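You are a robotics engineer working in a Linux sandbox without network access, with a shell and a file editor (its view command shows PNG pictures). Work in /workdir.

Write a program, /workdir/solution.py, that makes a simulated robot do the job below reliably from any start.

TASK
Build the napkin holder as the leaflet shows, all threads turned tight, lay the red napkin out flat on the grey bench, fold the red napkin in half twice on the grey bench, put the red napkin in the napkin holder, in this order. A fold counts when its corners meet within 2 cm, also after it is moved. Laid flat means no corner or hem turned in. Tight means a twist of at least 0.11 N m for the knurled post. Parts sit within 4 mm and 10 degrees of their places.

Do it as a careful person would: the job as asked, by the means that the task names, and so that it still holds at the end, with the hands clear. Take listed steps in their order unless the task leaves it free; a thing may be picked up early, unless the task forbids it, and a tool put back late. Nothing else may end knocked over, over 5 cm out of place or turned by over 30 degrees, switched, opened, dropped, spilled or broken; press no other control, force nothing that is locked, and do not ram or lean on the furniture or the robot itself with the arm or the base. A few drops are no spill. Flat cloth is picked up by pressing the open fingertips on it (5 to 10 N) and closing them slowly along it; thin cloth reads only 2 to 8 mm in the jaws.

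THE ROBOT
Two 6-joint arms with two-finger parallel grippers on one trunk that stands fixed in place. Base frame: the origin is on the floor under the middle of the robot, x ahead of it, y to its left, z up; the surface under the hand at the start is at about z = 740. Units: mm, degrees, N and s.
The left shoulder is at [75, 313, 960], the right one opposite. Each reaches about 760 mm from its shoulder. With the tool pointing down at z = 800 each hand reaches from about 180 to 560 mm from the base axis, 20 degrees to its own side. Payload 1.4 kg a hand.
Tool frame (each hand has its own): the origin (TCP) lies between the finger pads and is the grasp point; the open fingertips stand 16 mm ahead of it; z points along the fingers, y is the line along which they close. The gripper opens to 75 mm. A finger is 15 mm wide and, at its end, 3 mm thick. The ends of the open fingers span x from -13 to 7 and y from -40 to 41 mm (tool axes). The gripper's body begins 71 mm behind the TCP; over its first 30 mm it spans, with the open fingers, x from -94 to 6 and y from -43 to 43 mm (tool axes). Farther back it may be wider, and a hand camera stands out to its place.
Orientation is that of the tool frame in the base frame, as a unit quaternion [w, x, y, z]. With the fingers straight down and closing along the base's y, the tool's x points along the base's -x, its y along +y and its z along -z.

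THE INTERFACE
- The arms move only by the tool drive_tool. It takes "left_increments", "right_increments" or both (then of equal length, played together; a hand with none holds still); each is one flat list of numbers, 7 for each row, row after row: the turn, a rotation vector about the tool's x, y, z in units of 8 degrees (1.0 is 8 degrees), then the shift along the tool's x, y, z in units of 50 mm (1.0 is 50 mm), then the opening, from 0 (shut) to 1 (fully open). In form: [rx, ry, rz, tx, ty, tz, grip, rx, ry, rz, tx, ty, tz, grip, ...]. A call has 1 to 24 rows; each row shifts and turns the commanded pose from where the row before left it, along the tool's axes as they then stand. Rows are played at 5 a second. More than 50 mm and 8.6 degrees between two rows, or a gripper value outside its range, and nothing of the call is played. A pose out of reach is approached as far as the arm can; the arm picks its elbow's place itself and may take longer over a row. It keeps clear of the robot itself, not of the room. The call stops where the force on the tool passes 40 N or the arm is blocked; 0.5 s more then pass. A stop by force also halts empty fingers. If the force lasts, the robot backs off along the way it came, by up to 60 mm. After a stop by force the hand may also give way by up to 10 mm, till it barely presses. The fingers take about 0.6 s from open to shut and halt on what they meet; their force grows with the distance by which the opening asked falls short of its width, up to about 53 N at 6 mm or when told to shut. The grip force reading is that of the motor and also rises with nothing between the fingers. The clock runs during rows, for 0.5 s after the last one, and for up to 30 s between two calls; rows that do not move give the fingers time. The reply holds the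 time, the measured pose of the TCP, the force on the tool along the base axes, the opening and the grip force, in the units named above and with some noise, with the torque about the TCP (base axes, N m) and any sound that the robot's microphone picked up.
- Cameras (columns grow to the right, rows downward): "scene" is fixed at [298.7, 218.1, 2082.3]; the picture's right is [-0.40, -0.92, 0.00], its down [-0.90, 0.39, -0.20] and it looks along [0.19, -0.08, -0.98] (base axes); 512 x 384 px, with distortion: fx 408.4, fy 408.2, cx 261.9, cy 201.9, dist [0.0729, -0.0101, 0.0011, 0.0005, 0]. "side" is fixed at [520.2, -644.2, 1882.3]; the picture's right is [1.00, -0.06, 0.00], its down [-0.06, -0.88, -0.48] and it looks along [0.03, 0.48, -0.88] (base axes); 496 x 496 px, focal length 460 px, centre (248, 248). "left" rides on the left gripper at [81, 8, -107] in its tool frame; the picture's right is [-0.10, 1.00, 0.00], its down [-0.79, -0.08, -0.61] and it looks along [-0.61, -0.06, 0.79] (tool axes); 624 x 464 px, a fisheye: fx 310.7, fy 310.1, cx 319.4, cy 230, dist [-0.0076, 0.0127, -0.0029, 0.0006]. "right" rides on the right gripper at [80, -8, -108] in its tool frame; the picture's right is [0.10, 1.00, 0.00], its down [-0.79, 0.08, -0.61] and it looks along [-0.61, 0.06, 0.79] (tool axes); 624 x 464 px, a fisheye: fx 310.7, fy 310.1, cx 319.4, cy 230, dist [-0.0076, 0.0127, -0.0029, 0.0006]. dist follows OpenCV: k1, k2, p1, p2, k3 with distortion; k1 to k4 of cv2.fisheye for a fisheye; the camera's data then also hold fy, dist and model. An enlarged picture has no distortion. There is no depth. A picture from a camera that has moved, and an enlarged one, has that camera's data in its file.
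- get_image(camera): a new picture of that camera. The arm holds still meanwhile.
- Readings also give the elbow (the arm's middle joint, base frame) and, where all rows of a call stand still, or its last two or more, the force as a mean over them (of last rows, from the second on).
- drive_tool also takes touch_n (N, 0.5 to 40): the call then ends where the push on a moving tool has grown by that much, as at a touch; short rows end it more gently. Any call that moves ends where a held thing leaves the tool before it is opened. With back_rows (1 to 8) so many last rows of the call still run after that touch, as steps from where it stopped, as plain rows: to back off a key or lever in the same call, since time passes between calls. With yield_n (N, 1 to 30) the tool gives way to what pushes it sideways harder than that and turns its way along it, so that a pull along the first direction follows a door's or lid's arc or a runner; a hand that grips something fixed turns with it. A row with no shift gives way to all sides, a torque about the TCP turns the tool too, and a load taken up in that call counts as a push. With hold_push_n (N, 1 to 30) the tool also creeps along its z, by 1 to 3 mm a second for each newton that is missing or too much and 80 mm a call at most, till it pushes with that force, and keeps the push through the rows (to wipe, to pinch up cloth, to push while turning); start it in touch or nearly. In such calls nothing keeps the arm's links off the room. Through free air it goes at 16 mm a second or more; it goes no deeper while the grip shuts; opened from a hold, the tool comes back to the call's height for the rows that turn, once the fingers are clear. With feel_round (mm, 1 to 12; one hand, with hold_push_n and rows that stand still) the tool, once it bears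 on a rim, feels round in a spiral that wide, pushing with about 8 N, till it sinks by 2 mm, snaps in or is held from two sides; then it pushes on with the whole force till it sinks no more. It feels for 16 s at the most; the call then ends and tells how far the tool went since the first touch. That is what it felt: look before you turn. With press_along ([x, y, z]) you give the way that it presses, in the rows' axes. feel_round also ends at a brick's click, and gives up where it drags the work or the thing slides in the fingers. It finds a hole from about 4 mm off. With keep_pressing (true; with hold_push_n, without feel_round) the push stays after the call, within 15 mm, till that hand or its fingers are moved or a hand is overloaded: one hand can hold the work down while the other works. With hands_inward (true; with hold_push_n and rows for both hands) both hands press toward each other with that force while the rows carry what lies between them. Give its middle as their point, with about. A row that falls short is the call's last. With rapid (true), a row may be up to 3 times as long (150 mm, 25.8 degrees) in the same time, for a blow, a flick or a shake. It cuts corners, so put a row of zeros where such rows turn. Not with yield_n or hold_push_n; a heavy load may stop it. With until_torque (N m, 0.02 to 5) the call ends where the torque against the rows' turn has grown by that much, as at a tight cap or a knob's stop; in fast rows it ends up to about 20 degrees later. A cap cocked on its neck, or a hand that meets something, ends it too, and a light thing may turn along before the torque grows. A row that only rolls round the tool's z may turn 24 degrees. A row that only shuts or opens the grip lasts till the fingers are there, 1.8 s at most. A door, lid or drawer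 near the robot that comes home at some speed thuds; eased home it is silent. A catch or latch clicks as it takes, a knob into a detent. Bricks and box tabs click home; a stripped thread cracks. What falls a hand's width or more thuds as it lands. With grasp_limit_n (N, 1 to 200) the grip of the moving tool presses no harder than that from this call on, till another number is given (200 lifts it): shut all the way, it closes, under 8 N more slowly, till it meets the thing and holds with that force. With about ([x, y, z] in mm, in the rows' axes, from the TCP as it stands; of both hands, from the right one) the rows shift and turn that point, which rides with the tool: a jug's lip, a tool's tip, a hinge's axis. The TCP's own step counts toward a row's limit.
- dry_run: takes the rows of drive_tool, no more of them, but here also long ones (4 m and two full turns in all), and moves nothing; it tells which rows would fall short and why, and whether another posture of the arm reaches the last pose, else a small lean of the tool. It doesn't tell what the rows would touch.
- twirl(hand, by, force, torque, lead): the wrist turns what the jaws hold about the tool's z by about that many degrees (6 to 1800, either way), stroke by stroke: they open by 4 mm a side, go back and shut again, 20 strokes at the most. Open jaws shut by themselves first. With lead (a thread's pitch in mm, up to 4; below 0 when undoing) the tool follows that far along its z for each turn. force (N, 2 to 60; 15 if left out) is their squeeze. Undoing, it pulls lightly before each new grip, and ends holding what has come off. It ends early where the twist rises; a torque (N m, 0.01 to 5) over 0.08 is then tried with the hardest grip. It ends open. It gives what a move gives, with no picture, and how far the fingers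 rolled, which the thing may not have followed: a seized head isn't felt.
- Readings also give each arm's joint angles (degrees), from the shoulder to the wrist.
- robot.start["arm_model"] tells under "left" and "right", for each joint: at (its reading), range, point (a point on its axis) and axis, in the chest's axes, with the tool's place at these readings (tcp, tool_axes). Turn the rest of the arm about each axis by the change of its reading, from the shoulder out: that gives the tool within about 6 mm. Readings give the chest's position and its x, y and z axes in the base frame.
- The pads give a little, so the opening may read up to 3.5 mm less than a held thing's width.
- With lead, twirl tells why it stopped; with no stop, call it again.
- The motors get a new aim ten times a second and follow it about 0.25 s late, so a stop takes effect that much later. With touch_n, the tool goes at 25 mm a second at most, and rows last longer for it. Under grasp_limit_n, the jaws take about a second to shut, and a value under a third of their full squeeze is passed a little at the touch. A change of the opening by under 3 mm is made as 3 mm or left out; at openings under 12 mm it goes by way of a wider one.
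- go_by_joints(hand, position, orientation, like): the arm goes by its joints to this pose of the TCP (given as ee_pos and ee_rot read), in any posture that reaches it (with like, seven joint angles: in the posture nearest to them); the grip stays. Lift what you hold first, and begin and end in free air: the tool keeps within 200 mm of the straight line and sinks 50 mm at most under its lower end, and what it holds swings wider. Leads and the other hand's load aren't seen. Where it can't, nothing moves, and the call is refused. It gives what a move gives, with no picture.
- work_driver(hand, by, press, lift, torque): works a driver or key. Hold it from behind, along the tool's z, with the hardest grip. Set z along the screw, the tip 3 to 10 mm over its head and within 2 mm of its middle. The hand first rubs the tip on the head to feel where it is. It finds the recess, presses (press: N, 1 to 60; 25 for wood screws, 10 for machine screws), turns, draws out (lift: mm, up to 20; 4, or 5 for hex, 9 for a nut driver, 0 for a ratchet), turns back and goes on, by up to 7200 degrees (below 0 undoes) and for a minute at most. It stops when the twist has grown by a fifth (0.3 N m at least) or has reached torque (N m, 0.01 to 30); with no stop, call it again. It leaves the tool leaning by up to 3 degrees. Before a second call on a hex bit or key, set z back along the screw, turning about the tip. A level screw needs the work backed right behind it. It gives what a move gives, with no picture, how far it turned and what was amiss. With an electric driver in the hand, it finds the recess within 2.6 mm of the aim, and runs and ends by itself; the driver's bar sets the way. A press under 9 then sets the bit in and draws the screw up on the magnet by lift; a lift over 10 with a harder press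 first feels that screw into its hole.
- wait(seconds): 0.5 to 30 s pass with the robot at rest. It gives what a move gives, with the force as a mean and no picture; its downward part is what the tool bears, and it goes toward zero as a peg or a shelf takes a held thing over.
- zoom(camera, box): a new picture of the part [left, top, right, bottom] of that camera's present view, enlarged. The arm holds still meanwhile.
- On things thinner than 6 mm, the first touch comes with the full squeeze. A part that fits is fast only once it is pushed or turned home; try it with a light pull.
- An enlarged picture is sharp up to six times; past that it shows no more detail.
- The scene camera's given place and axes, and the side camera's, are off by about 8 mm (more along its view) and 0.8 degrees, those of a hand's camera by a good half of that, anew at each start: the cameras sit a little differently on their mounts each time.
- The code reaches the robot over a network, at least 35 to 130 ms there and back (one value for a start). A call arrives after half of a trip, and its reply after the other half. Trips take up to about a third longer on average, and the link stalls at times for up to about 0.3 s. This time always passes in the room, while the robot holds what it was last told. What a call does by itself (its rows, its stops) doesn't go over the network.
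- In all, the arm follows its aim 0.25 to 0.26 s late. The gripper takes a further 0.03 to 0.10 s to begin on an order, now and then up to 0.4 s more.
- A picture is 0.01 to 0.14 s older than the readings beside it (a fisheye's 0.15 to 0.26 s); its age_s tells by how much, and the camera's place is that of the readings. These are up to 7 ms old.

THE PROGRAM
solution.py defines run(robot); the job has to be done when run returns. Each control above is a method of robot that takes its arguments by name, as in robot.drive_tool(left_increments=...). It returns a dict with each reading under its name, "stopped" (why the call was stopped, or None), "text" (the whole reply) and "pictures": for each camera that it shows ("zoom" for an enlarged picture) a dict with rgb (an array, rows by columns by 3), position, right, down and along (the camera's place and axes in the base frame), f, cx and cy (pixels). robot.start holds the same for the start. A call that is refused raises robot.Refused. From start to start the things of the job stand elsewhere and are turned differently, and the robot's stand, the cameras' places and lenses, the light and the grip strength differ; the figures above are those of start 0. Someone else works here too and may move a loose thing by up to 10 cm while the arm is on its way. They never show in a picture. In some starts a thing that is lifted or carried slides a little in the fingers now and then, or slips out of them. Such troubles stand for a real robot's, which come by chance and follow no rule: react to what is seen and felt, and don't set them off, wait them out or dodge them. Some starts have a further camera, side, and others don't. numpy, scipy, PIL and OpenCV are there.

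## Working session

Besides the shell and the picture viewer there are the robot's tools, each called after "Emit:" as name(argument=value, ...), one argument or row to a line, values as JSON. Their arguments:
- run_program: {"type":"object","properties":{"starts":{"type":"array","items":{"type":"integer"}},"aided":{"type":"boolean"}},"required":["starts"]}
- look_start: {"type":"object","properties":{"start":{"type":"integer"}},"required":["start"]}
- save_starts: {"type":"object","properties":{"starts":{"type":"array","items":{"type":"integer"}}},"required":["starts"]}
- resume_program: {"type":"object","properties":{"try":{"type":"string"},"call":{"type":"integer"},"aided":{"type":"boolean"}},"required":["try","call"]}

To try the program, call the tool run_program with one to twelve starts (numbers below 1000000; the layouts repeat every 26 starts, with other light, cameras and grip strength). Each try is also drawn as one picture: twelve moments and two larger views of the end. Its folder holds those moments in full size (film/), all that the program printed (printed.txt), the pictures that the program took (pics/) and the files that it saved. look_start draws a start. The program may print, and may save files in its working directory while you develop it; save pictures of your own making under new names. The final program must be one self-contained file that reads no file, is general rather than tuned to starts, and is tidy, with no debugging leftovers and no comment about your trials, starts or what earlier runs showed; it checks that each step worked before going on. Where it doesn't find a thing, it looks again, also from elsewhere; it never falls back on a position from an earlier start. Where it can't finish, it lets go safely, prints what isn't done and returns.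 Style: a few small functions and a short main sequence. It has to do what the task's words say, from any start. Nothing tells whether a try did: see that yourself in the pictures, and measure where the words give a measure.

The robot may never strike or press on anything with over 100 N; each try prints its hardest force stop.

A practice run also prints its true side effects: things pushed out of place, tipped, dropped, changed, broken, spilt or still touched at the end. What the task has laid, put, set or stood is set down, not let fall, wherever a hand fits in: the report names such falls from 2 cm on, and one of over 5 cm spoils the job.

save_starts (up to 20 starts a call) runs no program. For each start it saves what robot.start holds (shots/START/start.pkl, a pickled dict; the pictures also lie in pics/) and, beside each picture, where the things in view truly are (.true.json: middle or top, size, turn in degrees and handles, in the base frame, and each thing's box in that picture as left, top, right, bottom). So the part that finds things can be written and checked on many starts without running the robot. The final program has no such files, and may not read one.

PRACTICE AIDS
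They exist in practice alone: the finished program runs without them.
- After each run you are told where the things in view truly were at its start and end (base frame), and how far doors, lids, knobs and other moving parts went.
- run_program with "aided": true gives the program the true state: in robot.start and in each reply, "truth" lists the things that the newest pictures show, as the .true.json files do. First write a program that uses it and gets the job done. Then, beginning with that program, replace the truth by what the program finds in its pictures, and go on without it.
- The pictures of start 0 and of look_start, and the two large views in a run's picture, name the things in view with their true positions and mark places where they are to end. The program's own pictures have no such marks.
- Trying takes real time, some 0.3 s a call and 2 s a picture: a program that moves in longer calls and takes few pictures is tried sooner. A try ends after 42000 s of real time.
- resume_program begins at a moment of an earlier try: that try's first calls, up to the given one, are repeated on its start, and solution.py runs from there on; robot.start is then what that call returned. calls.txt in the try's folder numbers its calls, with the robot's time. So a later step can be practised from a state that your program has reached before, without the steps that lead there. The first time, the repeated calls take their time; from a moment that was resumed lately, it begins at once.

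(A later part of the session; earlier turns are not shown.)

Emit:
run_program(
  starts=[7,8,10,11,12,14,15,16,17,19,21,22],
  aided=true,
)

```text
start 7: the program ran to its end; ended at 398 s after 357 calls; force stops 0; side effects: none; picture: runs/054_start7/film.png
truly, at the start (base frame, mm): napkin holder middle [378.0, -262.0, 752.0], turned -8.0 degrees; name plate middle [306.0, 424.0, 769.0], turned -99.0 degrees; wire rail middle [492.0, 428.0, 778.0], turned -99.0 degrees; knurled post middle [431.0, 280.0, 751.0], turned 63.0 degrees; wire rail middle [480.0, 359.0, 778.0], turned -99.0 degrees; knurled post middle [402.0, 241.0, 751.0], turned -81.0 degrees; red napkin middle [360.0, 31.0, 759.0], its own corners [[412.0, 88.0, 740.0], [462.0, -13.0, 747.0], [355.0, -49.0, 741.0], [248.0, 133.0, 741.0]], 26% lying open; grey bench top [548.0, 30.0, 740.0], turned -90.0 degrees; napkin holder top [378.0, -262.0, 752.0], turned -8.0 degrees; rail board middle [432.0, 402.0, 755.0], turned -99.0 degrees
truly, at the end (base frame, mm): napkin holder middle [373.0, -253.0, 752.0], turned -8.0 degrees; name plate middle [305.0, 424.0, 769.0], turned -99.0 degrees; wire rail middle [492.0, 428.0, 778.0], turned -99.0 degrees; knurled post middle [331.0, -116.0, 780.0], turned -118.0 degrees; wire rail middle [457.0, 370.0, 752.0], turned 57.0 degrees; knurled post middle [450.0, -133.0, 780.0], turned 104.0 degrees; red napkin middle [360.0, 31.0, 759.0], its own corners [[412.0, 88.0, 740.0], [462.0, -13.0, 747.0], [355.0, -49.0, 741.0], [248.0, 133.0, 741.0]], 26% lying open; grey bench top [548.0, 30.0, 740.0], turned -90.0 degrees; napkin holder top [373.0, -253.0, 752.0], turned -8.0 degrees; rail board middle [432.0, 402.0, 755.0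], turned -99.0 degrees
EXC Failed('I could not fit a rail') ['run:2217', 'run:2310', 'build_holder:1878', 'persist:1869']

start 8: the program ran to its end; ended at 1327 s after 982 calls; force stops 0; side effects: nh board tipped; nh plate on the floor; nh board on the floor; picture: runs/054_start8/film.png
truly, at the start (base frame, mm): napkin holder middle [523.0, -342.0, 752.0], turned 75.0 degrees; name plate middle [291.0, 477.0, 769.0], turned -104.0 degrees; wire rail middle [477.0, 466.0, 778.0], turned -104.0 degrees; knurled post middle [356.0, 544.0, 756.0], turned 10.0 degrees; wire rail middle [460.0, 398.0, 778.0], turned -104.0 degrees; knurled post middle [406.0, 316.0, 751.0], turned 87.0 degrees; red napkin middle [411.0, 100.0, 759.0], its own corners [[458.0, 125.0, 741.0], [488.0, 13.0, 741.0], [351.0, 32.0, 741.0], [333.0, 243.0, 741.0]], 23% lying open; grey bench top [598.0, 30.0, 740.0], turned -90.0 degrees; napkin holder top [523.0, -342.0, 752.0], turned 75.0 degrees; rail board middle [415.0, 446.0, 755.0], turned -104.0 degrees
truly, at the end (base frame, mm): napkin holder middle [479.0, -337.0, 752.0], turned 63.0 degrees; name plate middle [-77.0, 477.0, 20.0], turned 82.0 degrees; wire rail middle [-288.0, 525.0, 81.0], turned -178.0 degrees; knurled post middle [390.0, -225.0, 780.0], turned -70.0 degrees; wire rail middle [537.0, -221.0, 782.0], turned -117.0 degrees; knurled post middle [336.0, -332.0, 780.0], turned -121.0 degrees; red napkin middle [409.0, 98.0, 757.0], its own corners [[458.0, 125.0, 741.0], [488.0, 13.0, 741.0], [343.0, 8.0, 741.0], [333.0, 243.0, 741.0]], 24% lying open; grey bench top [598.0, 30.0, 740.0], turned -90.0 degrees; napkin holder top [479.0, -337.0, 752.0], turned 63.0 degrees; leaflet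 middle [839.0, -249.0, 873.0], turned -88.0 degrees; teal t-shirt middle [832.0, 200.0, 781.0], its own corners (two of the hem, then the upper outer ends) [[788.0, 64.0, 742.0], [813.0, 200.0, 741.0], [909.0, 114.0, 743.0], [753.0, 130.0, 741.0]], the middle of its top edge [841.0, 339.0, 749.0], 13% lying open
EXC Failed('I could not fit a rail') ['run:2217', 'run:2310', 'build_holder:1878', 'persist:1869']

start 10: the program ran to its end; ended at 669 s after 470 calls; force stops 0; side effects: none; picture: runs/054_start10/film.png
truly, at the start (base frame, mm): napkin holder middle [385.0, -357.0, 752.0], turned -92.0 degrees; name plate middle [312.0, 307.0, 769.0], turned -79.0 degrees; wire rail middle [485.0, 377.0, 778.0], turned -79.0 degrees; knurled post middle [399.0, 236.0, 757.0], turned -136.0 degrees; wire rail middle [499.0, 308.0, 778.0], turned -79.0 degrees; knurled post middle [513.0, 241.0, 751.0], turned -82.0 degrees; red napkin middle [450.0, -8.0, 758.0], its own corners [[498.0, 38.0, 740.0], [540.0, -72.0, 742.0], [405.0, -80.0, 741.0], [360.0, 121.0, 741.0]], 28% lying open; grey bench top [598.0, -70.0, 740.0], turned -90.0 degrees; napkin holder top [385.0, -357.0, 752.0], turned -92.0 degrees; rail board middle [438.0, 332.0, 755.0], turned -79.0 degrees
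truly, at the end (base frame, mm): napkin holder middle [386.0, -358.0, 752.0], turned -93.0 degrees; name plate middle [256.0, -352.0, 772.0], turned -93.0 degrees; wire rail middle [392.0, -228.0, 782.0], turned -93.0 degrees; knurled post middle [519.0, -304.0, 780.0], turned 166.0 degrees; wire rail middle [380.0, -488.0, 782.0], turned -93.0 degrees; knurled post middle [513.0, -424.0, 780.0], turned 10.0 degrees; red napkin middle [450.0, -8.0, 758.0], its own corners [[498.0, 38.0, 740.0], [540.0, -72.0, 742.0], [405.0, -80.0, 741.0], [360.0, 121.0, 741.0]], 28% lying open; grey bench top [598.0, -70.0, 740.0], turned -90.0 degrees; napkin holder top [386.0, -358.0, 752.0], turned -93.0 degrees; rail board middle [437.0, 332.0, 755.0], turned -79.0 degrees
built 470 669

start 11: the program ran to its end; ended at 4 s after 3 calls; force stops 0; side effects: none; picture: runs/054_start11/film.png
truly, at the start (base frame, mm): napkin holder middle [503.0, -443.0, 752.0], turned 88.0 degrees; name plate middle [421.0, 345.0, 769.0], turned -110.0 degrees; wire rail middle [605.0, 315.0, 778.0], turned -110.0 degrees; knurled post middle [527.0, 320.0, 760.0], turned 72.0 degrees; wire rail middle [581.0, 249.0, 778.0], turned -110.0 degrees; knurled post middle [341.0, 263.0, 751.0], turned 38.0 degrees; red napkin middle [532.0, -27.0, 758.0], its own corners [[565.0, 5.0, 741.0], [623.0, -92.0, 744.0], [531.0, -133.0, 741.0], [401.0, 71.0, 741.0]], 27% lying open; grey bench top [698.0, -120.0, 740.0], turned -90.0 degrees; napkin holder top [503.0, -443.0, 752.0], turned 88.0 degrees; rail board middle [542.0, 301.0, 755.0], turned -110.0 degrees
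truly, at the end (base frame, mm): napkin holder middle [503.0, -443.0, 752.0], turned 88.0 degrees; name plate middle [421.0, 345.0, 769.0], turned -110.0 degrees; wire rail middle [605.0, 315.0, 778.0], turned -110.0 degrees; knurled post middle [527.0, 320.0, 760.0], turned 72.0 degrees; wire rail middle [581.0, 249.0, 778.0], turned -110.0 degrees; knurled post middle [341.0, 263.0, 751.0], turned 38.0 degrees; red napkin middle [532.0, -27.0, 758.0], its own corners [[565.0, 5.0, 741.0], [623.0, -92.0, 744.0], [531.0, -133.0, 741.0], [401.0, 71.0, 741.0]], 27% lying open; grey bench top [698.0, -120.0, 740.0], turned -90.0 degrees; napkin holder top [503.0, -443.0, 752.0], turned 88.0 degrees; rail board middle [542.0, 301.0, 755.0], turned -110.0 degrees
EXC Mishap('the left hand is blocked') ['surveyed:2187', 'survey:1009', 'find_boards:924', 'travel:767']

start 12: the program ran to its end; ended at 637 s after 478 calls; force stops 0; side effects: none; picture: runs/054_start12/film.png
truly, at the start (base frame, mm): napkin holder middle [445.0, -282.0, 752.0], turned 172.0 degrees; name plate middle [314.0, 375.0, 769.0], turned -80.0 degrees; wire rail middle [488.0, 443.0, 778.0], turned -80.0 degrees; knurled post middle [474.0, 325.0, 757.0], turned -40.0 degrees; wire rail middle [501.0, 374.0, 778.0], turned -80.0 degrees; knurled post middle [360.0, 364.0, 760.0], turned -10.0 degrees; red napkin middle [422.0, 35.0, 756.0], its own corners [[463.0, 67.0, 741.0], [518.0, -34.0, 741.0], [389.0, -40.0, 741.0], [320.0, 163.0, 741.0]], 34% lying open; grey bench top [598.0, -20.0, 740.0], turned -90.0 degrees; napkin holder top [445.0, -282.0, 752.0], turned 172.0 degrees; rail board middle [440.0, 399.0, 755.0], turned -80.0 degrees
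truly, at the end (base frame, mm): napkin holder middle [444.0, -283.0, 752.0], turned 171.0 degrees; name plate middle [464.0, -155.0, 772.0], turned -9.0 degrees; wire rail middle [573.0, -303.0, 782.0], turned 171.0 degrees; knurled post middle [365.0, -403.0, 780.0], turned -117.0 degrees; wire rail middle [316.0, -264.0, 782.0], turned -9.0 degrees; knurled post middle [484.0, -421.0, 780.0], turned -55.0 degrees; red napkin middle [422.0, 35.0, 756.0], its own corners [[463.0, 67.0, 741.0], [518.0, -34.0, 741.0], [389.0, -40.0, 741.0], [320.0, 163.0, 741.0]], 34% lying open; grey bench top [598.0, -20.0, 740.0], turned -90.0 degrees; napkin holder top [444.0, -283.0, 752.0], turned 171.0 degrees; rail board middle [439.0, 398.0, 755.0], turned -80.0 degrees
built 478 637

start 14: the program ran to its end; ended at 2199 s after 2191 calls; force stops 0; side effects: none; picture: runs/054_start14/film.png
truly, at the start (base frame, mm): napkin holder middle [437.0, -298.0, 752.0], turned -122.0 degrees; name plate middle [284.0, 411.0, 769.0], turned -92.0 degrees; wire rail middle [468.0, 439.0, 778.0], turned -92.0 degrees; knurled post middle [289.0, 495.0, 757.0], turned 114.0 degrees; wire rail middle [466.0, 369.0, 778.0], turned -92.0 degrees; knurled post middle [457.0, 323.0, 757.0], turned -28.0 degrees; red napkin middle [434.0, 101.0, 759.0], its own corners [[484.0, 131.0, 740.0], [519.0, 39.0, 755.0], [391.0, 11.0, 741.0], [346.0, 251.0, 741.0]], 30% lying open; grey bench top [598.0, 30.0, 740.0], turned -90.0 degrees; napkin holder top [437.0, -298.0, 752.0], turned -122.0 degrees; rail board middle [412.0, 406.0, 755.0], turned -92.0 degrees
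truly, at the end (base frame, mm): napkin holder middle [321.0, -311.0, 752.0], turned -96.0 degrees; name plate middle [383.0, -345.0, 772.0], turned -4.0 degrees; wire rail middle [333.0, -181.0, 782.0], turned 85.0 degrees; knurled post middle [444.0, -383.0, 780.0], turned 22.0 degrees; wire rail middle [308.0, -440.0, 782.0], turned 84.0 degrees; knurled post middle [456.0, -264.0, 780.0], turned 36.0 degrees; red napkin middle [434.0, 101.0, 759.0], its own corners [[484.0, 131.0, 740.0], [519.0, 39.0, 755.0], [391.0, 11.0, 741.0], [346.0, 251.0, 741.0]], 30% lying open; grey bench top [598.0, 30.0, 740.0], turned -90.0 degrees; napkin holder top [321.0, -311.0, 752.0], turned -96.0 degrees; teal t-shirt middle [832.0, 200.0, 781.0], its own corners (two of the hem, then the upper outer ends) [[788.0, 64.0, 742.0], [813.0, 200.0, 741.0], [909.0, 114.0, 743.0], [753.0, 130.0, 741.0]], the middle of its top edge [841.0, 339.0, 749.0], 13% lying open; leaflet middle [843.0, -173.0, 873.0], turned -98.0 degrees; rail board middle [411.0, 406.0, 755.0], turned -92.0 degrees
EXC Failed('I could not fit a name plate') ['run:2217', 'run:2310', 'build_holder:1878', 'persist:1869']

start 15: the program ran to its end; ended at 650 s after 574 calls; force stops 0; side effects: none; picture: runs/054_start15/film.png
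truly, at the start (base frame, mm): napkin holder middle [527.0, -359.0, 752.0], turned 10.0 degrees; name plate middle [333.0, 286.0, 769.0], turned -87.0 degrees; wire rail middle [514.0, 330.0, 778.0], turned -87.0 degrees; knurled post middle [370.0, 302.0, 760.0], turned -138.0 degrees; wire rail middle [517.0, 260.0, 778.0], turned -87.0 degrees; knurled post middle [531.0, 365.0, 760.0], turned 108.0 degrees; red napkin middle [469.0, 54.0, 759.0], its own corners [[535.0, 93.0, 744.0], [538.0, -31.0, 751.0], [440.0, -50.0, 741.0], [378.0, 185.0, 741.0]], 27% lying open; grey bench top [648.0, -70.0, 740.0], turned -90.0 degrees; napkin holder top [527.0, -359.0, 752.0], turned 10.0 degrees; rail board middle [461.0, 292.0, 755.0], turned -87.0 degrees
truly, at the end (base frame, mm): napkin holder middle [480.0, -352.0, 752.0], turned 11.0 degrees; name plate middle [474.0, 196.0, 746.0], turned -178.0 degrees; wire rail middle [353.0, -377.0, 782.0], turned -169.0 degrees; knurled post middle [396.0, -236.0, 780.0], turned -133.0 degrees; wire rail middle [608.0, -326.0, 782.0], turned 11.0 degrees; knurled post middle [514.0, -212.0, 780.0], turned -71.0 degrees; red napkin middle [469.0, 54.0, 759.0], its own corners [[535.0, 93.0, 744.0], [538.0, -31.0, 751.0], [440.0, -50.0, 741.0], [378.0, 185.0, 741.0]], 27% lying open; grey bench top [648.0, -70.0, 740.0], turned -90.0 degrees; napkin holder top [480.0, -352.0, 752.0], turned 11.0 degrees; rail board middle [460.0, 291.0, 755.0], turned -88.0 degrees
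EXC Failed('I could not fit a name plate') ['run:2217', 'run:2310', 'build_holder:1878', 'persist:1869']

start 16: the program ran to its end; ended at 4 s after 3 calls; force stops 0; side effects: none; picture: runs/054_start16/film.png
truly, at the start (base frame, mm): napkin holder middle [538.0, -457.0, 752.0], turned 99.0 degrees; name plate middle [363.0, 298.0, 769.0], turned -88.0 degrees; wire rail middle [544.0, 339.0, 778.0], turned -88.0 degrees; knurled post middle [608.0, 300.0, 760.0], turned -59.0 degrees; wire rail middle [546.0, 269.0, 778.0], turned -88.0 degrees; knurled post middle [441.0, 125.0, 751.0], turned -63.0 degrees; red napkin middle [543.0, -75.0, 758.0], its own corners [[575.0, -11.0, 741.0], [653.0, -103.0, 745.0], [507.0, -134.0, 741.0], [419.0, 35.0, 741.0]], 32% lying open; grey bench top [698.0, -120.0, 740.0], turned -90.0 degrees; napkin holder top [538.0, -457.0, 752.0], turned 99.0 degrees; rail board middle [490.0, 302.0, 755.0], turned -88.0 degrees
truly, at the end (base frame, mm): napkin holder middle [538.0, -457.0, 752.0], turned 99.0 degrees; name plate middle [363.0, 298.0, 769.0], turned -88.0 degrees; wire rail middle [544.0, 339.0, 778.0], turned -88.0 degrees; knurled post middle [608.0, 300.0, 760.0], turned -59.0 degrees; wire rail middle [546.0, 269.0, 778.0], turned -88.0 degrees; knurled post middle [441.0, 125.0, 751.0], turned -63.0 degrees; red napkin middle [543.0, -75.0, 758.0], its own corners [[575.0, -11.0, 741.0], [653.0, -103.0, 745.0], [507.0, -134.0, 741.0], [419.0, 35.0, 741.0]], 32% lying open; grey bench top [698.0, -120.0, 740.0], turned -90.0 degrees; napkin holder top [538.0, -457.0, 752.0], turned 99.0 degrees; rail board middle [490.0, 302.0, 755.0], turned -88.0 degrees
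EXC Mishap('the left hand is blocked') ['surveyed:2187', 'survey:1009', 'find_boards:924', 'travel:767']

start 17: the program ran to its end; ended at 721 s after 527 calls; force stops 0; side effects: none; picture: runs/054_start17/film.png
truly, at the start (base frame, mm): napkin holder middle [461.0, -195.0, 752.0], turned 15.0 degrees; name plate middle [250.0, 475.0, 769.0], turned -92.0 degrees; wire rail middle [434.0, 505.0, 778.0], turned -92.0 degrees; knurled post middle [270.0, 379.0, 754.0], turned 39.0 degrees; wire rail middle [432.0, 435.0, 778.0], turned -92.0 degrees; knurled post middle [377.0, 469.0, 760.0], turned -175.0 degrees; red napkin middle [386.0, 178.0, 758.0], its own corners [[421.0, 222.0, 740.0], [493.0, 129.0, 742.0], [401.0, 69.0, 741.0], [250.0, 282.0, 741.0]], 29% lying open; grey bench top [598.0, 80.0, 740.0], turned -90.0 degrees; napkin holder top [461.0, -195.0, 752.0], turned 15.0 degrees; rail board middle [378.0, 471.0, 755.0], turned -92.0 degrees
truly, at the end (base frame, mm): napkin holder middle [413.0, -184.0, 752.0], turned 17.0 degrees; name plate middle [452.0, -309.0, 772.0], turned 17.0 degrees; wire rail middle [288.0, -223.0, 781.0], turned -163.0 degrees; knurled post middle [317.0, -78.0, 780.0], turned 149.0 degrees; wire rail middle [537.0, -146.0, 781.0], turned -163.0 degrees; knurled post middle [432.0, -43.0, 780.0], turned -53.0 degrees; red napkin middle [386.0, 178.0, 758.0], its own corners [[421.0, 222.0, 740.0], [493.0, 129.0, 742.0], [401.0, 69.0, 741.0], [250.0, 282.0, 741.0]], 29% lying open; grey bench top [598.0, 80.0, 740.0], turned -90.0 degrees; napkin holder top [413.0, -184.0, 752.0], turned 17.0 degrees; rail board middle [382.0, 471.0, 755.0], turned -92.0 degrees
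built 527 721

start 19: the program ran to its end; ended at 425 s after 321 calls; force stops 0; side effects: none; picture: runs/054_start19/film.png
truly, at the start (base frame, mm): napkin holder middle [399.0, -265.0, 752.0], turned 2.0 degrees; name plate middle [217.0, 411.0, 769.0], turned -84.0 degrees; wire rail middle [395.0, 465.0, 778.0], turned -84.0 degrees; knurled post middle [298.0, 352.0, 760.0], turned -40.0 degrees; wire rail middle [403.0, 395.0, 778.0], turned -84.0 degrees; knurled post middle [180.0, 363.0, 751.0], turned 176.0 degrees; red napkin middle [383.0, 66.0, 758.0], its own corners [[417.0, 91.0, 741.0], [483.0, 8.0, 751.0], [388.0, -43.0, 741.0], [258.0, 171.0, 741.0]], 26% lying open; grey bench top [548.0, 30.0, 740.0], turned -90.0 degrees; napkin holder top [399.0, -265.0, 752.0], turned 2.0 degrees; rail board middle [344.0, 424.0, 755.0], turned -84.0 degrees
truly, at the end (base frame, mm): napkin holder middle [398.0, -262.0, 752.0], turned 2.0 degrees; name plate middle [217.0, 411.0, 769.0], turned -84.0 degrees; wire rail middle [395.0, 465.0, 778.0], turned -84.0 degrees; knurled post middle [335.0, -134.0, 780.0], turned -20.0 degrees; wire rail middle [403.0, 395.0, 778.0], turned -84.0 degrees; knurled post middle [180.0, 363.0, 751.0], turned 176.0 degrees; red napkin middle [383.0, 66.0, 758.0], its own corners [[417.0, 91.0, 741.0], [483.0, 8.0, 751.0], [388.0, -43.0, 741.0], [258.0, 171.0, 741.0]], 26% lying open; grey bench top [548.0, 30.0, 740.0], turned -90.0 degrees; napkin holder top [398.0, -262.0, 752.0], turned 2.0 degrees; rail board middle [344.0, 424.0, 755.0], turned -84.0 degrees
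EXC Failed('I could not fit a post') ['run:2217', 'run:2310', 'build_holder:1878', 'persist:1869']

start 21: the program ran to its end; ended at 1211 s after 1103 calls; force stops 0; side effects: none; picture: runs/054_start21/film.png
truly, at the start (base frame, mm): napkin holder middle [452.0, -365.0, 752.0], turned -25.0 degrees; name plate middle [220.0, 283.0, 769.0], turned -82.0 degrees; wire rail middle [396.0, 342.0, 778.0], turned -82.0 degrees; knurled post middle [342.0, 221.0, 757.0], turned -28.0 degrees; wire rail middle [406.0, 273.0, 778.0], turned -82.0 degrees; knurled post middle [401.0, 136.0, 751.0], turned -104.0 degrees; red napkin middle [457.0, -10.0, 757.0], its own corners [[494.0, 35.0, 741.0], [542.0, -74.0, 744.0], [451.0, -112.0, 741.0], [341.0, 107.0, 741.0]], 30% lying open; grey bench top [548.0, -70.0, 740.0], turned -90.0 degrees; napkin holder top [452.0, -365.0, 752.0], turned -25.0 degrees; rail board middle [347.0, 300.0, 755.0], turned -82.0 degrees
truly, at the end (base frame, mm): napkin holder middle [430.0, -362.0, 752.0], turned -24.0 degrees; name plate middle [219.0, 285.0, 769.0], turned -83.0 degrees; wire rail middle [311.0, -309.0, 782.0], turned 156.0 degrees; knurled post middle [538.0, -268.0, 780.0], turned -99.0 degrees; wire rail middle [549.0, -415.0, 782.0], turned 156.0 degrees; knurled post middle [429.0, -219.0, 780.0], turned 39.0 degrees; red napkin middle [457.0, -10.0, 757.0], its own corners [[494.0, 35.0, 741.0], [542.0, -74.0, 744.0], [451.0, -112.0, 741.0], [341.0, 107.0, 741.0]], 30% lying open; grey bench top [548.0, -70.0, 740.0], turned -90.0 degrees; napkin holder top [430.0, -362.0, 752.0], turned -24.0 degrees; leaflet middle [805.0, -406.0, 873.0], turned -93.0 degrees; teal t-shirt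 middle [782.0, 100.0, 781.0], its own corners (two of the hem, then the upper outer ends) [[738.0, -36.0, 742.0], [763.0, 100.0, 741.0], [859.0, 14.0, 743.0], [703.0, 30.0, 741.0]], the middle of its top edge [791.0, 239.0, 749.0], 13% lying open; rail board middle [347.0, 300.0, 755.0], turned -83.0 degrees
EXC Failed('I could not fit a name plate') ['run:2217', 'run:2310', 'build_holder:1878', 'persist:1869']

start 22: the program ran to its end; ended at 740 s after 558 calls; force stops 0; side effects: none; picture: runs/054_start22/film.png
truly, at the start (base frame, mm): napkin holder middle [478.0, -291.0, 752.0], turned -147.0 degrees; name plate middle [372.0, 369.0, 769.0], turned -83.0 degrees; wire rail middle [550.0, 426.0, 778.0], turned -83.0 degrees; knurled post middle [367.0, 436.0, 760.0], turned -142.0 degrees; wire rail middle [558.0, 356.0, 778.0], turned -83.0 degrees; knurled post middle [434.0, 427.0, 760.0], turned 92.0 degrees; red napkin middle [513.0, 63.0, 757.0], its own corners [[544.0, 105.0, 741.0], [617.0, 36.0, 755.0], [494.0, -29.0, 741.0], [369.0, 146.0, 741.0]], 30% lying open; grey bench top [648.0, 30.0, 740.0], turned -90.0 degrees; napkin holder top [478.0, -291.0, 752.0], turned -147.0 degrees; rail board middle [500.0, 384.0, 755.0], turned -83.0 degrees
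truly, at the end (base frame, mm): napkin holder middle [408.0, -313.0, 752.0], turned -164.0 degrees; name plate middle [372.0, -188.0, 772.0], turned 16.0 degrees; wire rail middle [533.0, -278.0, 782.0], turned 16.0 degrees; knurled post middle [501.0, -422.0, 780.0], turned -78.0 degrees; wire rail middle [283.0, -349.0, 782.0], turned 16.0 degrees; knurled post middle [386.0, -455.0, 780.0], turned -136.0 degrees; red napkin middle [513.0, 63.0, 757.0], its own corners [[544.0, 105.0, 741.0], [617.0, 36.0, 755.0], [494.0, -29.0, 741.0], [369.0, 146.0, 741.0]], 30% lying open; grey bench top [648.0, 30.0, 740.0], turned -90.0 degrees; napkin holder top [408.0, -313.0, 752.0], turned -164.0 degrees; rail board middle [498.0, 384.0, 755.0], turned -83.0 degrees
built 558 740
```

```bash
cd /workdir; for s in 11 16; do echo == $s; python3 dev/tail.py 054_start$s 4 | cut -c1-420; done; for s in 7 19 21 15; do echo == $s; grep -n "Trying\|pick \|meeting\|drag\|seated" runs/054_start$s/log.txt | cut -c1-110 | tail -22; done
```

```text
== 11
0 {} L [290.3, 416.2, 957.7] 75.1 0.0 [1. 0. 1.] R [310.1, -245.3, 959.1] 75.1 0.1 [1. 1. 0.]  
1 {'l': 6} L [211.1, 453.7, 975.7] 75.1 0.0 [ 1. -1.  1.] R [310.1, -245.3, 959.1] 75.1 0.0 [-1. -1.  0.] stopped in row 6 (left hand): the arm was blocked; the commanded pose is now the measured one 1.0]]
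stops so far: 1
stopped in row 6 (left hand): the arm was blocked; the commanded pose is 
2 {'l': 3} L [201.2, 453.8, 979.0] 75.1 0.1 [ 11. -12.   0.] R [310.1, -245.3, 959.1] 75.1 0.2 [0. 0. 1.]  .0008, 1.0]]
stops so far: 1
3 {'l': 3} L [199.2, 447.7, 979.7] 75.1 0.1 [ 1. -4. -0.] R [310.1, -245.2, 959.1] 75.1 0.0 [ 0. -1. -1.] stopped in row 3 (left hand): the arm was blocked (forearm on something outside); the commanded pose is now the measured one .0001, 1.0]]
hardest press of base, trunk or arm so far: 33 N
stops so far: 2
stopped in row 3 
== 16
0 {} L [290.2, 415.7, 955.8] 75.0 0.1 [1. 0. 1.] R [294.9, -260.7, 959.1] 75.0 0.3 [-0. -1.  2.]  
1 {'l': 5} L [237.1, 455.6, 969.8] 75.0 0.0 [ 1.  0. -0.] R [294.9, -260.7, 959.1] 75.0 0.0 [-0. -1.  0.] stopped in row 4 (left hand): the arm was blocked; the commanded pose is now the measured one tops so far: 1
stopped in row 4 (left hand): the arm was blocked; the commanded pose is now the
2 {'l': 3} L [222.2, 448.3, 974.5] 75.0 0.0 [-0.  0. -0.] R [294.9, -260.9, 959.1] 75.0 0.1 [ 0. -0. -0.] stopped in row 3 (left hand): the arm was blocked; the commanded pose is now the measured one tops so far: 2
stopped in row 3 (left hand): the arm was blocked; the commanded pose is now the
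3 {'l': 3} L [215.7, 443.9, 977.0] 75.0 0.0 [ 2. -2.  0.] R [294.9, -260.8, 959.1] 75.0 0.0 [-1. -0.  0.] stopped in row 3 (left hand): the arm was blocked (forearm on something outside); the commanded pose is now the measured one 1.0]]
stops so far: 3
stopped in row 3 (left hand): the arm was blocked (forearm on something o
== 7
56:   pick left 7.606342167645173 84 20
58:Trying again: a rail slipped out of the left hand.
65:   pick left -inf None None
66:Trying again: no hand can get at a rail.
73:   pick left -inf None None
74:Trying again: no hand can get at a rail.
81:   pick left -inf None None
82:Trying again: no hand can get at a rail.
89:   pick left -inf None None
90:Trying again: no hand can get at a rail.
97:   pick left -inf None None
98:Trying again: no hand can get at a rail.
105:   pick left -inf None None
106:Trying again: no hand can get at a rail.
113:   pick left -inf None None
114:Trying again: no hand can get at a rail.
121:   pick left -inf None None
122:Trying again: no hand can get at a rail.
129:   pick left -inf None None
130:Trying again: no hand can get at a rail.
137:   pick left -inf None None
138:Trying again: no hand can get at a rail.
== 19
56:   pick left 4.38231083607515 746 29.6
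57:Trying again: the left hand is blocked.
62:   pick left 6.234849850264077 746 29.6
63:Trying again: the left hand is blocked.
68:   pick left 4.927589342266415 1488 29.6
69:Trying again: the left hand is blocked.
74:   pick left 6.7312315556652464 746 29.6
75:Trying again: the left hand is blocked.
80:   pick left 5.505445081989643 1493 29.6
83:   pick left 4.8238085741541905 746 29.6
84:Trying again: the left hand missed a post.
89:   pick left 3.110654280085617 1488 29.6
91:Trying again: the left hand is blocked.
96:   pick left 5.270962533603039 1488 29.6
97:Trying again: the left hand is blocked.
102:   pick left 5.444556596841157 1488 29.6
103:Trying again: the left hand is blocked.
108:   pick left 6.497580321146662 1493 29.6
111:   pick left -7.44302351801338 1872 29.6
112:Trying again: the left hand missed a post.
117:   pick left 3.875901411468586 746 29.6
119:Trying again: the left hand is blocked.
== 21
33:   meeting 32.72755338053535 0
52:   pick left 7.99074590103514 348 29.6
55:   pick left 7.248690020604603 348 29.6
58:   meeting 32.68479073525404 0
77:   pick left 7.879385232632782 152 20
80:   pick left 6.990904094528756 152 20
84:   meeting 30.152915565792952 51
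98:   pick left 7.879385232632782 152 20
101:   pick left 7.046383128137338 152 20
105:   meeting 29.903086114094577 51
121:   pick right 7.41421358085403 10 18
123:Trying again: a name plate is not where it was.
160:Trying again: a name plate is nowhere to be seen.
197:Trying again: a name plate is nowhere to be seen.
234:Trying again: a name plate is nowhere to be seen.
272:Trying again: a name plate is nowhere to be seen.
309:Trying again: a name plate is nowhere to be seen.
346:Trying again: a name plate is nowhere to be seen.
383:Trying again: a name plate is nowhere to be seen.
420:Trying again: a name plate is nowhere to be seen.
458:Trying again: a name plate is nowhere to be seen.
496:Trying again: a name plate is nowhere to be seen.
== 15
131:   meeting -inf None
132:Trying again: the name plate sits badly in the left hand.
139:   pick left -inf None None
140:Trying again: no hand can get at a name plate.
147:   pick left -inf None None
148:Trying again: no hand can get at a name plate.
155:   pick left -inf None None
156:Trying again: no hand can get at a name plate.
163:   pick left -inf None None
164:Trying again: no hand can get at a name plate.
171:   pick left -inf None None
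172:Trying again: no hand can get at a name plate.
179:   pick left -inf None None
180:Trying again: no hand can get at a name plate.
187:   pick left -inf None None
188:Trying again: no hand can get at a name plate.
195:   pick left -inf None None
196:Trying again: no hand can get at a name plate.
203:   pick left -inf None None
204:Trying again: no hand can get at a name plate.
211:   pick left -inf None None
212:Trying again: no hand can get at a name plate.
```

```bash
cd /workdir && for s in 8 14; do echo == $s; grep -n "Trying\|pick \|meeting\|drag\|seated\|stopped\|heard" runs/054_start$s/log.txt | cut -c1-130 | awk 'NR>8' | head -42; done; sed -n 118,132p runs/054_start15/log.txt | cut -c1-150
```

```text
== 8
77:   [318 stopped] stopped in row 8 (right hand): the torque grew by the amount asked; the commanded pose is now the measured one
79:   [326 stopped] stopped in row 11 (right hand): the held thing left the tool; the commanded pose is now the measured one
81:   pick left 7.690855943852188 140 20
84:   pick left 7.201622632665602 140 20
88:   meeting 25.036823643911838 61
92:Trying again: the right hand does not see the rail.
94:   [357 heard] thud, thud, thud
102:   meeting 25.193065060826 61
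106:Trying again: the right hand does not see the rail.
115:   meeting 28.56384165455712 61
118:Trying again: the right hand is blocked.
129:   pick left 5.952252304766413 196 20
132:   pick left 6.818984285618978 196 20
136:   meeting 38.4431546524993 2
150:   [485 heard] snap
152:   pick right -4.315959712494089 207 20
154:Trying again: a rail is not where it was.
167:Trying again: a rail is nowhere to be seen.
176:Trying again: a rail is nowhere to be seen.
186:Trying again: a rail is nowhere to be seen.
197:Trying again: a rail is nowhere to be seen.
208:Trying again: a rail is nowhere to be seen.
219:Trying again: a rail is nowhere to be seen.
231:Trying again: a rail is nowhere to be seen.
241:Trying again: a rail is nowhere to be seen.
252:Trying again: a rail is nowhere to be seen.
264:Trying again: a rail is nowhere to be seen.
== 14
75:   [297 stopped] stopped in row 8 (right hand): the torque grew by the amount asked; the commanded pose is now the measured one
77:   pick left 7.766044459314794 84 20
80:   pick left 7.638178039521344 84 20
84:   meeting 28.12285079958718 64
109:Trying again: a rail does not go into its seat.
111:Trying again: the right hand is blocked.
115:   [473 heard] thud
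134:Trying again: a rail does not snap in.
140:   [547 stopped] stopped in row 8 (right hand): the held thing left the tool; the commanded pose is now the measured one
141:   [547 heard] thud
146:   pick right -3.1096138144694407 258 20
149:   pick right -2.1875579293698904 60 14
152:   pick right -9.7729989343383 258 20
155:   pick right -2.6829509402396816 258 20
156:   [580 stopped] stopped in row 11 (right hand): the held thing left the tool; the commanded pose is now the measured one
157:Trying again: a rail slipped out of the right hand.
171:   pick right -2.970887902061129 302 20
176:Trying again: a rail is not where it was.
192:Trying again: a rail is nowhere to be seen.
200:   pick right -0.9661371505400265 302 20
203:   pick right -6.356025239925772 262 20
206:   pick right -2.7820163676242684 262 20
214:   pick left 6.277856647471047 196 20
217:   pick left 3.3739708038003453 196 20
221:   meeting 46.899769495854414 20
246:Trying again: a rail does not snap in.
252:Trying again: the right hand is blocked.
258:Trying again: the right hand is blocked.
267:   pick left 7.728868519501483 196 20
270:   pick left 5.833664673743766 196 20
274:   meeting 44.06299997309658 20
291:   [951 heard] snap
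293:   pick left 7.681160371850021 96 20
296:   pick left 7.208162423232213 96 20
300:   meeting 24.948165313687078 38
327:Trying again: a rail does not snap in.
341:Trying again: a rail does not snap in.
355:Trying again: a rail does not snap in.
364:   pick left 7.9835097303487625 256 20
367:   pick left 6.473178691470039 256 20
371:   meeting 41.455766471888886 41
386:   [1256 heard] snap
   t66 seat [1. 1. 1.]
   push rail [0 0 0] [ 2.2 -2.   2.3 -0.3 -0.4  0.3] [ 1.4 -0.4  0.4] 2.4 err [-2.7  1.8 -2.6] tilt 1/5
   press 8 [ 3.9 -0.5 -3.2  0.3 -1.3  0.4] [1.  0.3 4.8] 
   press 14 [ 4.   0.6 -5.4  0.4 -1.4  0.4] [0.5 0.5 8.2] 
   press 20 [ 4.4  1.2 -6.2  0.7 -1.5  0.4] [ 2.1  0.3 14.7] 
   [419 heard] snap
   press 26 [ 2.9  1.2 -7.9  0.5 -1.7  0.2] [ 2.7  0.  19.6] snap
   pick left -1.0 0 18
   t67 name plate 1.00 a0
       err [-0.9  2.8  0.6] tilt 3/0
   pick left -1.3478294559041242 28 18
   t68 name plate 0.94 a0
[checkpoint fit a name plate: call 438]
   meeting -inf None
Trying again: the name plate sits badly in the left hand.
```

```bash
cd /workdir && cat dev/tail.py; python3 dev/tail.py 054_start8 22 358 | cut -c1-200; sed -n 84,100p runs/054_start8/log.txt | cut -c1-140; sh dev/t.sh 3 480 054_start8 43-48
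```

```text
from util import *
c=calls(sys.argv[1]); n=int(sys.argv[2]); e=int(sys.argv[3]) if len(sys.argv)>3 else len(c)
for i,(k,a,r) in list(enumerate(c))[e-n:e]:
    if 'left_ee_pos' in r: print(i,{k[0]:len(v)//7 for k,v in a.items() if 'incr' in k}, 'L',r['left_ee_pos'],r['left_grip_width'],r['left_grasp_force'],np.round(r['left_wrist_force']),'R',r['right_ee_pos'],r['right_grip_width'],r['right_grasp_force'],np.round(r['right_wrist_force']),r['stopped'] or '',r['text'].split('chest axes')[1][55:150])
336 {'l': 11} L [508.3, 355.6, 878.4] 35.9 0.1 [0. 0. 0.] R [195.4, -479.6, 975.3] 33.2 0.0 [ 0. -1.  0.]  1.0]]
339 {'l': 1} L [515.9, 370.0, 834.8] 19.9 0.1 [-2.  1. -1.] R [195.4, -479.5, 975.3] 33.2 0.1 [ 2. -1. -0.]  
340 {'l': 1} L [517.6, 372.7, 836.7] 19.9 0.1 [-0. -1. -0.] R [195.4, -479.5, 975.3] 33.2 0.1 [ 0. -1. -0.]  
341 {'l': 1} L [516.7, 373.8, 835.7] 19.9 0.0 [ 3. -1.  0.] R [195.4, -479.5, 975.3] 33.2 0.2 [ 0. -1.  0.]  
342 {'l': 3} L [518.7, 383.5, 814.3] 19.9 0.1 [ 1. -1.  1.] R [195.4, -479.5, 975.3] 33.2 0.0 [ 2. -0.  1.]  
343 {'l': 1} L [517.8, 384.2, 811.6] 19.9 0.0 [-1. -1.  0.] R [195.4, -479.5, 975.3] 33.2 0.0 [ 0. -0.  0.]  
344 {'l': 1} L [516.9, 384.9, 808.9] 19.9 0.0 [ 1.  1. -0.] R [195.3, -479.5, 975.3] 33.2 0.0 [ 1. -0.  0.]  
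345 {'l': 2} L [516.7, 384.8, 808.8] 5.3 56.7 [-0. -1.  0.] R [195.3, -479.5, 975.3] 33.2 0.2 [ 0. -1.  0.]  
346 {'l': 8} L [516.1, 381.7, 860.0] 5.3 55.7 [ 8.  0. -4.] R [195.3, -479.5, 975.3] 33.2 0.0 [ 0. -0.  0.]  
349 {'l': 20} L [286.3, 81.9, 868.1] 5.3 56.0 [ 0. -0. -3.] R [195.3, -479.4, 975.4] 33.2 0.1 [ 2. -1. -0.]  
350 {'l': 3} L [296.0, 75.9, 882.3] 5.3 55.9 [ 0.  0. -4.] R [195.2, -479.4, 975.4] 33.2 0.2 [ 1. -0.  1.]  
353 {'r': 20} L [295.8, 75.7, 882.5] 5.3 56.3 [-0. -0. -5.] R [332.5, 81.8, 955.4] 38.2 0.1 [-2. -2. -1.]  
356 {'l': 24} L [245.3, 447.6, 963.3] 5.1 55.7 [-2. -1. -6.] R [332.5, 81.9, 955.6] 38.2 0.1 [-1. -2. -0.]  1.0]]
357 {'l': 5} L [205.0, 469.5, 970.9] 5.3 55.4 [ 0.  0. -3.] R [332.6, 81.9, 955.6] 38.2 0.1 [-1. -1. -2.]  eard: thud, thud, thud
   pick left 7.201622632665602 140 20
   t43 swung 15 [111, 161, 126, 99, 91, 140, 119, 82, 77]
   t44 rail 0.75 a7
[checkpoint fit a rail: call 348]
   meeting 25.036823643911838 61
   t45 swung 0 [92, 83, 58, 54, 82, 74, 45, 60, 59]
   t46 rail 0.64 a7
   t47 rail 0.09 a2
Trying again: the right hand does not see the rail.
[checkpoint fit a rail: call 355]
   [357 heard] thud, thud, thud
   t48 1.00
   t49 0.10
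   t50 1.00
   t51 0.07
   t52 swung 0 [78, 77, 57, 53, 55, 55, 43, 41, 43]
   t53 rail 0.57 a7
```

View /workdir/a.png

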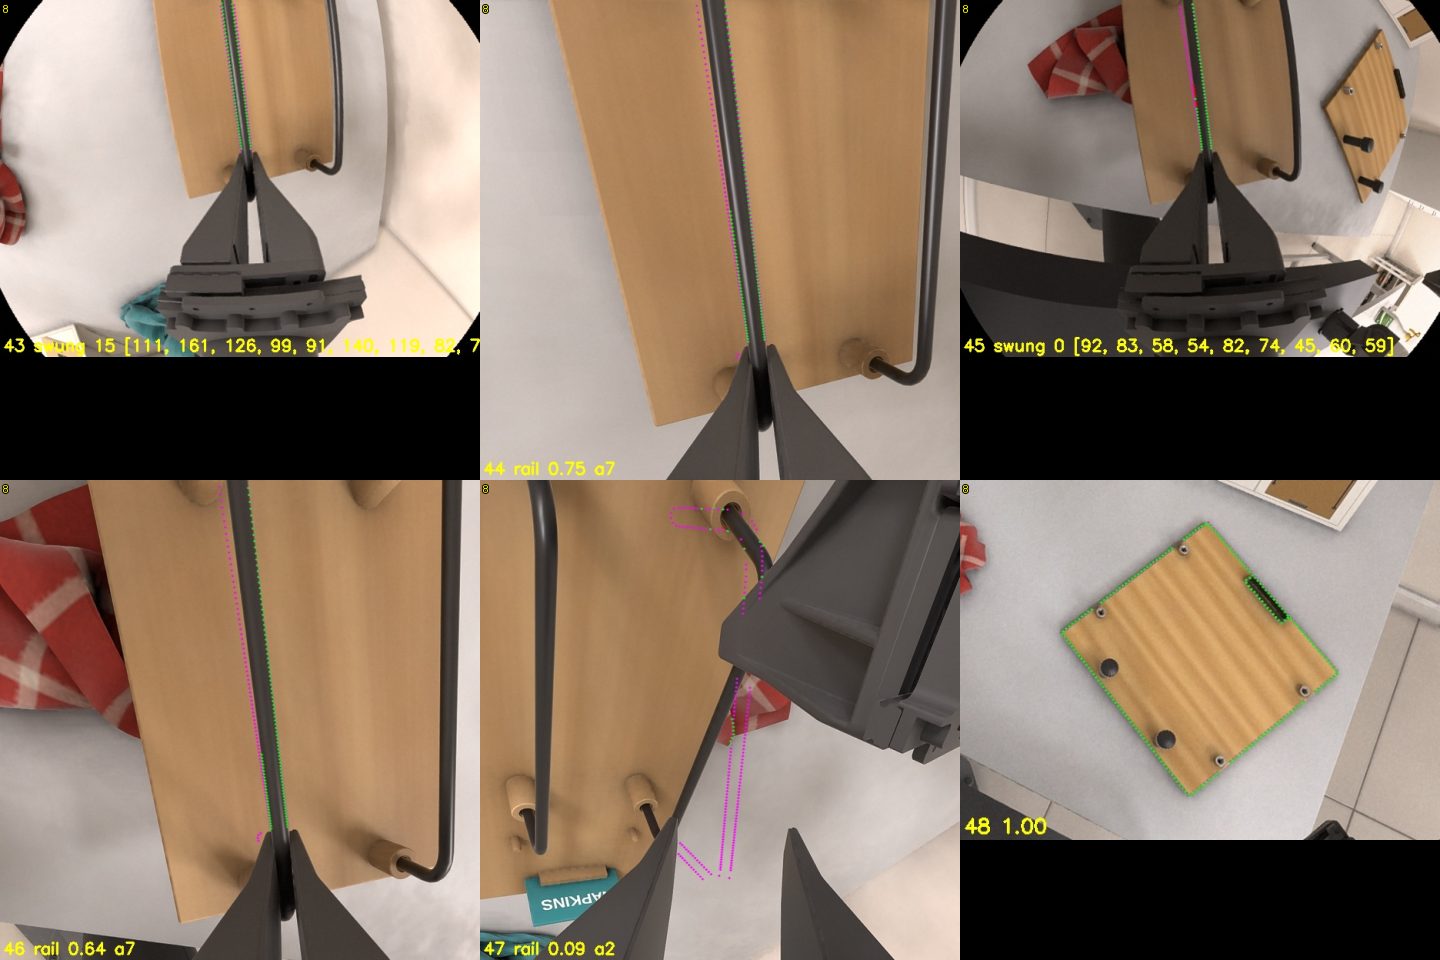

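```bash
cd /workdir && sed -n '77,134p' runs/054_start14/log.txt | grep -v checkp | cut -c1-135 | awk 'NR<19 || NR>28'; echo ...; sed -n '300,356p' runs/054_start14/log.txt | grep -v checkp | cut -c1-135
```

```text
   pick left 7.766044459314794 84 20
   t42 rail 0.87 a0
       err [ 1.8  2.7 -2.4] tilt 1/0
   pick left 7.638178039521344 84 20
   t43 swung 0 [79, -27, -23, -27, -39, -36, -45, -43, -59]
   t44 rail 1.00 a0
   meeting 28.12285079958718 64
   t45 swung 0 [95, -29, -16, -25, -31, -31, -46, -47, -56]
   t46 rail 1.00 a0
   t47 rail 0.95 a0
       err [ 0.4 -0.4 -1.3] tilt 37/38
   t48 swung 0 [158, 104, 118, 109, 97, 60, 74, 52, 90]
   t49 rail 0.98 a0
   t50 holder 0.92
   t51 seat [0.9 0.9 1. ]
   t52 holder 0.80
   t53 seat [0.9 0.8 1. ]
   push rail [0 0 0] [ 1.3 -0.4  9.7 -0.  -0.7 -0.4] [-0.9  0.3  7.2] 12.2 err [-0.7 -9.7 -0.4] tilt 1/6
   push rail [-1.8 -3.   0. ] [-1.6 -0.5  9.5  0.3  0.1 -0.3] [ 0.9 -1.   4.6] 11.1 err [-0.6 -9.5 -0.6] tilt 0/5
   push rail [ 1.8 -3.   0. ] [-1.  -1.3  8.4  0.5  0.5 -0.3] [0.9 0.1 3.5] 9.6 err [ 0.2 -8.7 -0.7] tilt 1/5
Trying again: a rail does not go into its seat.
Trying again: the right hand is blocked.
   t54 0.41
   t55 0.07
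   [473 heard] thud
   t56 0.77
   t57 0.90
   t58 swung -30 [-16, -31, -12, -42, -5, -38, -20, -45, -29]
   t59 rail 0.47 a7
   t60 rail 0.72 a7
   t61 swung 0 [57, 10, 13, 16, 18, -7, -7, 14, 11]
   t62 rail 0.80 a7
   t63 holder 0.93
   t64 seat [0.9 0.9 0.8]
   t65 holder 0.93
   t66 seat [0.9 0.9 0.8]
   push rail [0 0 0] [-1.8 -8.1 12.   0.5  0.   0.5] [1. 0. 4.] 13.5 err [-20.7  -1.2  -6.8] tilt 0/19
   push rail [1.8 0.  0. ] [-0.6 -6.9 11.7  0.7 -0.2  0.4] [0.2 0.5 5.1] 13.6 err [-20.6  -1.4  -7. ] tilt 0/19
   push rail [0.9 1.6 0. ] [ 0.  -3.9 12.6  1.5 -0.3  0.4] [0.  0.2 6. ] 14.8 err [-21.   -1.2  -7.2] tilt 1/20
   push rail [-0.9  1.6  0. ] [ 2.5 -1.2  0.6  2.  -0.7  0.8] [-1.6  0.   1.8] 1.2 err [-20.   -0.7  -7.3] tilt 1/21
   press 8 [ 0.1 -4.4 -2.3  0.7 -0.8  1.3] [-3.4  1.2  4.8] 
   press 14 [-2.6 -4.7 -8.   0.8 -0.4  0.8] [ 0.4 -0.2  8. ] 
   press 20 [ -5.9  -3.  -13.2   1.   -0.3   0.5] [ 5.2  0.5 11. ] 
Trying again: a rail does not snap in.
...
   meeting 24.948165313687078 38
   t163 swung 0 [113, 14, 4, -7, -5, -32, -12, -18, -25]
   t164 rail 0.99 a0
   t165 rail 0.95 a0
       err [-0.9 -3.8  0.3] tilt 6/3
   t166 swung 0 [135, 81, 81, 87, 69, 79, 69, 76, 63]
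   t167 rail 0.91 a0
   t168 holder 0.86
   t169 seat [0.9 0.8 0.9]
   t170 holder 0.96
   t171 seat [0.9 0.9 0.9]
   push rail [0 0 0] [ 0.5 -4.5  7.1 -1.3 -0.2  0.1] [-4.8 -0.6  5.2] 8.9 err [-2.2 -7.3  0.2] tilt 1/6
   push rail [1.8 0.  0. ] [1.8 0.3 7.6 0.2 0.1 0.4] [7.  2.4 3.3] 8.8 err [-1.2 -8.1 -0.2] tilt 0/7
   push rail [0.9 1.6 0. ] [ 1.6 -1.8  7.1 -0.8  0.1  0.1] [-1.3  0.1  3.9] 8.5 err [-0.8 -7.8  0.3] tilt 1/7
   push rail [-0.9  1.6  0. ] [-0.8  2.1  8.2  0.2 -0.2  0.1] [4.3 0.8 4. ] 9.6 err [-1.2 -7.6  0.4] tilt 0/7
   push rail [-1.8  0.   0. ] [-2.3 -0.3  7.7 -0.4 -0.1 -0.2] [-0.4 -0.1  3.1] 8.8 err [-2.2 -6.9 -0.1] tilt 0/7
   push rail [-0.9 -1.6  0. ] [-0.8  0.3  8.2  0.2 -0.  -0.3] [0.4 0.3 4.2] 9.7 err [-0.9 -7.5  0.4] tilt 0/7
   push rail [ 0.9 -1.6  0. ] [ 1.  -0.7  7.9  0.2  0.   0. ] [2.5 1.3 4.4] 9.4 err [-1.2 -8.2  0.1] tilt 0/7
   push rail [3.5 0.  0. ] [ 3.4 -0.8  6.5 -0.4 -0.1  0.2] [-0.8  2.1  4.3] 8.0 err [-1.2 -9.6 -0.3] tilt 0/9
   push rail [1.8 3.  0. ] [ 0.9  2.9  6.9 -0.2  0.3  0.2] [ 2.8 -0.2  3.6] 8.1 err [-1.4 -7.6  0.1] tilt 0/9
   push rail [-1.7  3.   0. ] [-1.3  3.2  6.9 -0.  -0.2 -0.2] [2.5 0.3 3. ] 8.0 err [-0.9 -8.2  0.1] tilt 0/9
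   push rail [-3.5  0.   0. ] [-3.8 -0.   1.7 -0.1 -0.  -0.1] [-0.1  0.3  0.4] 1.9 err [-0.9 -8.5 -0.1] tilt 0/9
   press 8 [-0.2 -0.5 -6.8 -0.1 -0.6  0.5] [1.3 0.4 2.8] 
   press 14 [ 0.7  0.1 -8.1  0.1 -0.8  0.5] [ 1.2 -0.1  9.1] 
   press 20 [ 1.8 -0.1 -8.6 -0.2 -0.9  0.8] [ 0.8  0.5 13.1] 
   press 26 [ 19.4  -0.3 -40.1   1.1  -3.8   3.4] [ 1.1 -0.8  8.6] 
Trying again: a rail does not snap in.
   t172 0.96
   t173 1.00
   t174 swung 0 [100, 82, 66, 87, 58, 80, 51, 95, 38]
   t175 rail 0.73 a7
   t176 swung 0 [93, 80, 73, 89, 60, 80, 61, 92, 64]
   t177 rail 0.73 a7
   t178 holder 0.92
   t179 seat [0.9 0.8 0.7]
   t180 holder 1.00
   t181 seat [0.9 0.8 0.7]
   push rail [0 0 0] [ 2.4  3.6 -4.8  1.4 -0.3  0.5] [ 0.  -0.4  0.8] -4.5 err [ -5.3 -29.1 -25.8] tilt 1/88
   press 8 [  7.6   4.1 -23.    2.5  -1.5   1.5] [-0.7 -0.2 -0.6] 
Trying again: a rail does not snap in.
   t182 0.97
   t183 1.00
   t184 swung 0 [93, 86, 68, 87, 58, 80, 53, 80, 45]
   t185 rail 0.73 a7
   t186 swung 0 [93, 80, 70, 89, 63, 83, 60, 88, 62]
   t187 rail 0.72 a7
   t188 holder 0.90
   t189 seat [0.9 0.8 0.7]
   t190 holder 1.00
   t191 seat [0.9 0.8 0.7]
   push rail [0 0 0] [ 2.1  5.4 -1.6  1.6 -0.1  0.2] [-0.1  0.3 -0.4] -1.6 err [ -5.7 -29.8 -26.4] tilt 1/88
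   press 8 [  6.7   5.2 -17.8   2.9  -1.1   1.7] [-1.2 -0.1  0.2] 
Trying again: a rail does not snap in.
```

```bash
cd /workdir && sh dev/t.sh 3 480 054_start14 49 53 54 165 166 171 172 176 177
```

```text
(no output)
```

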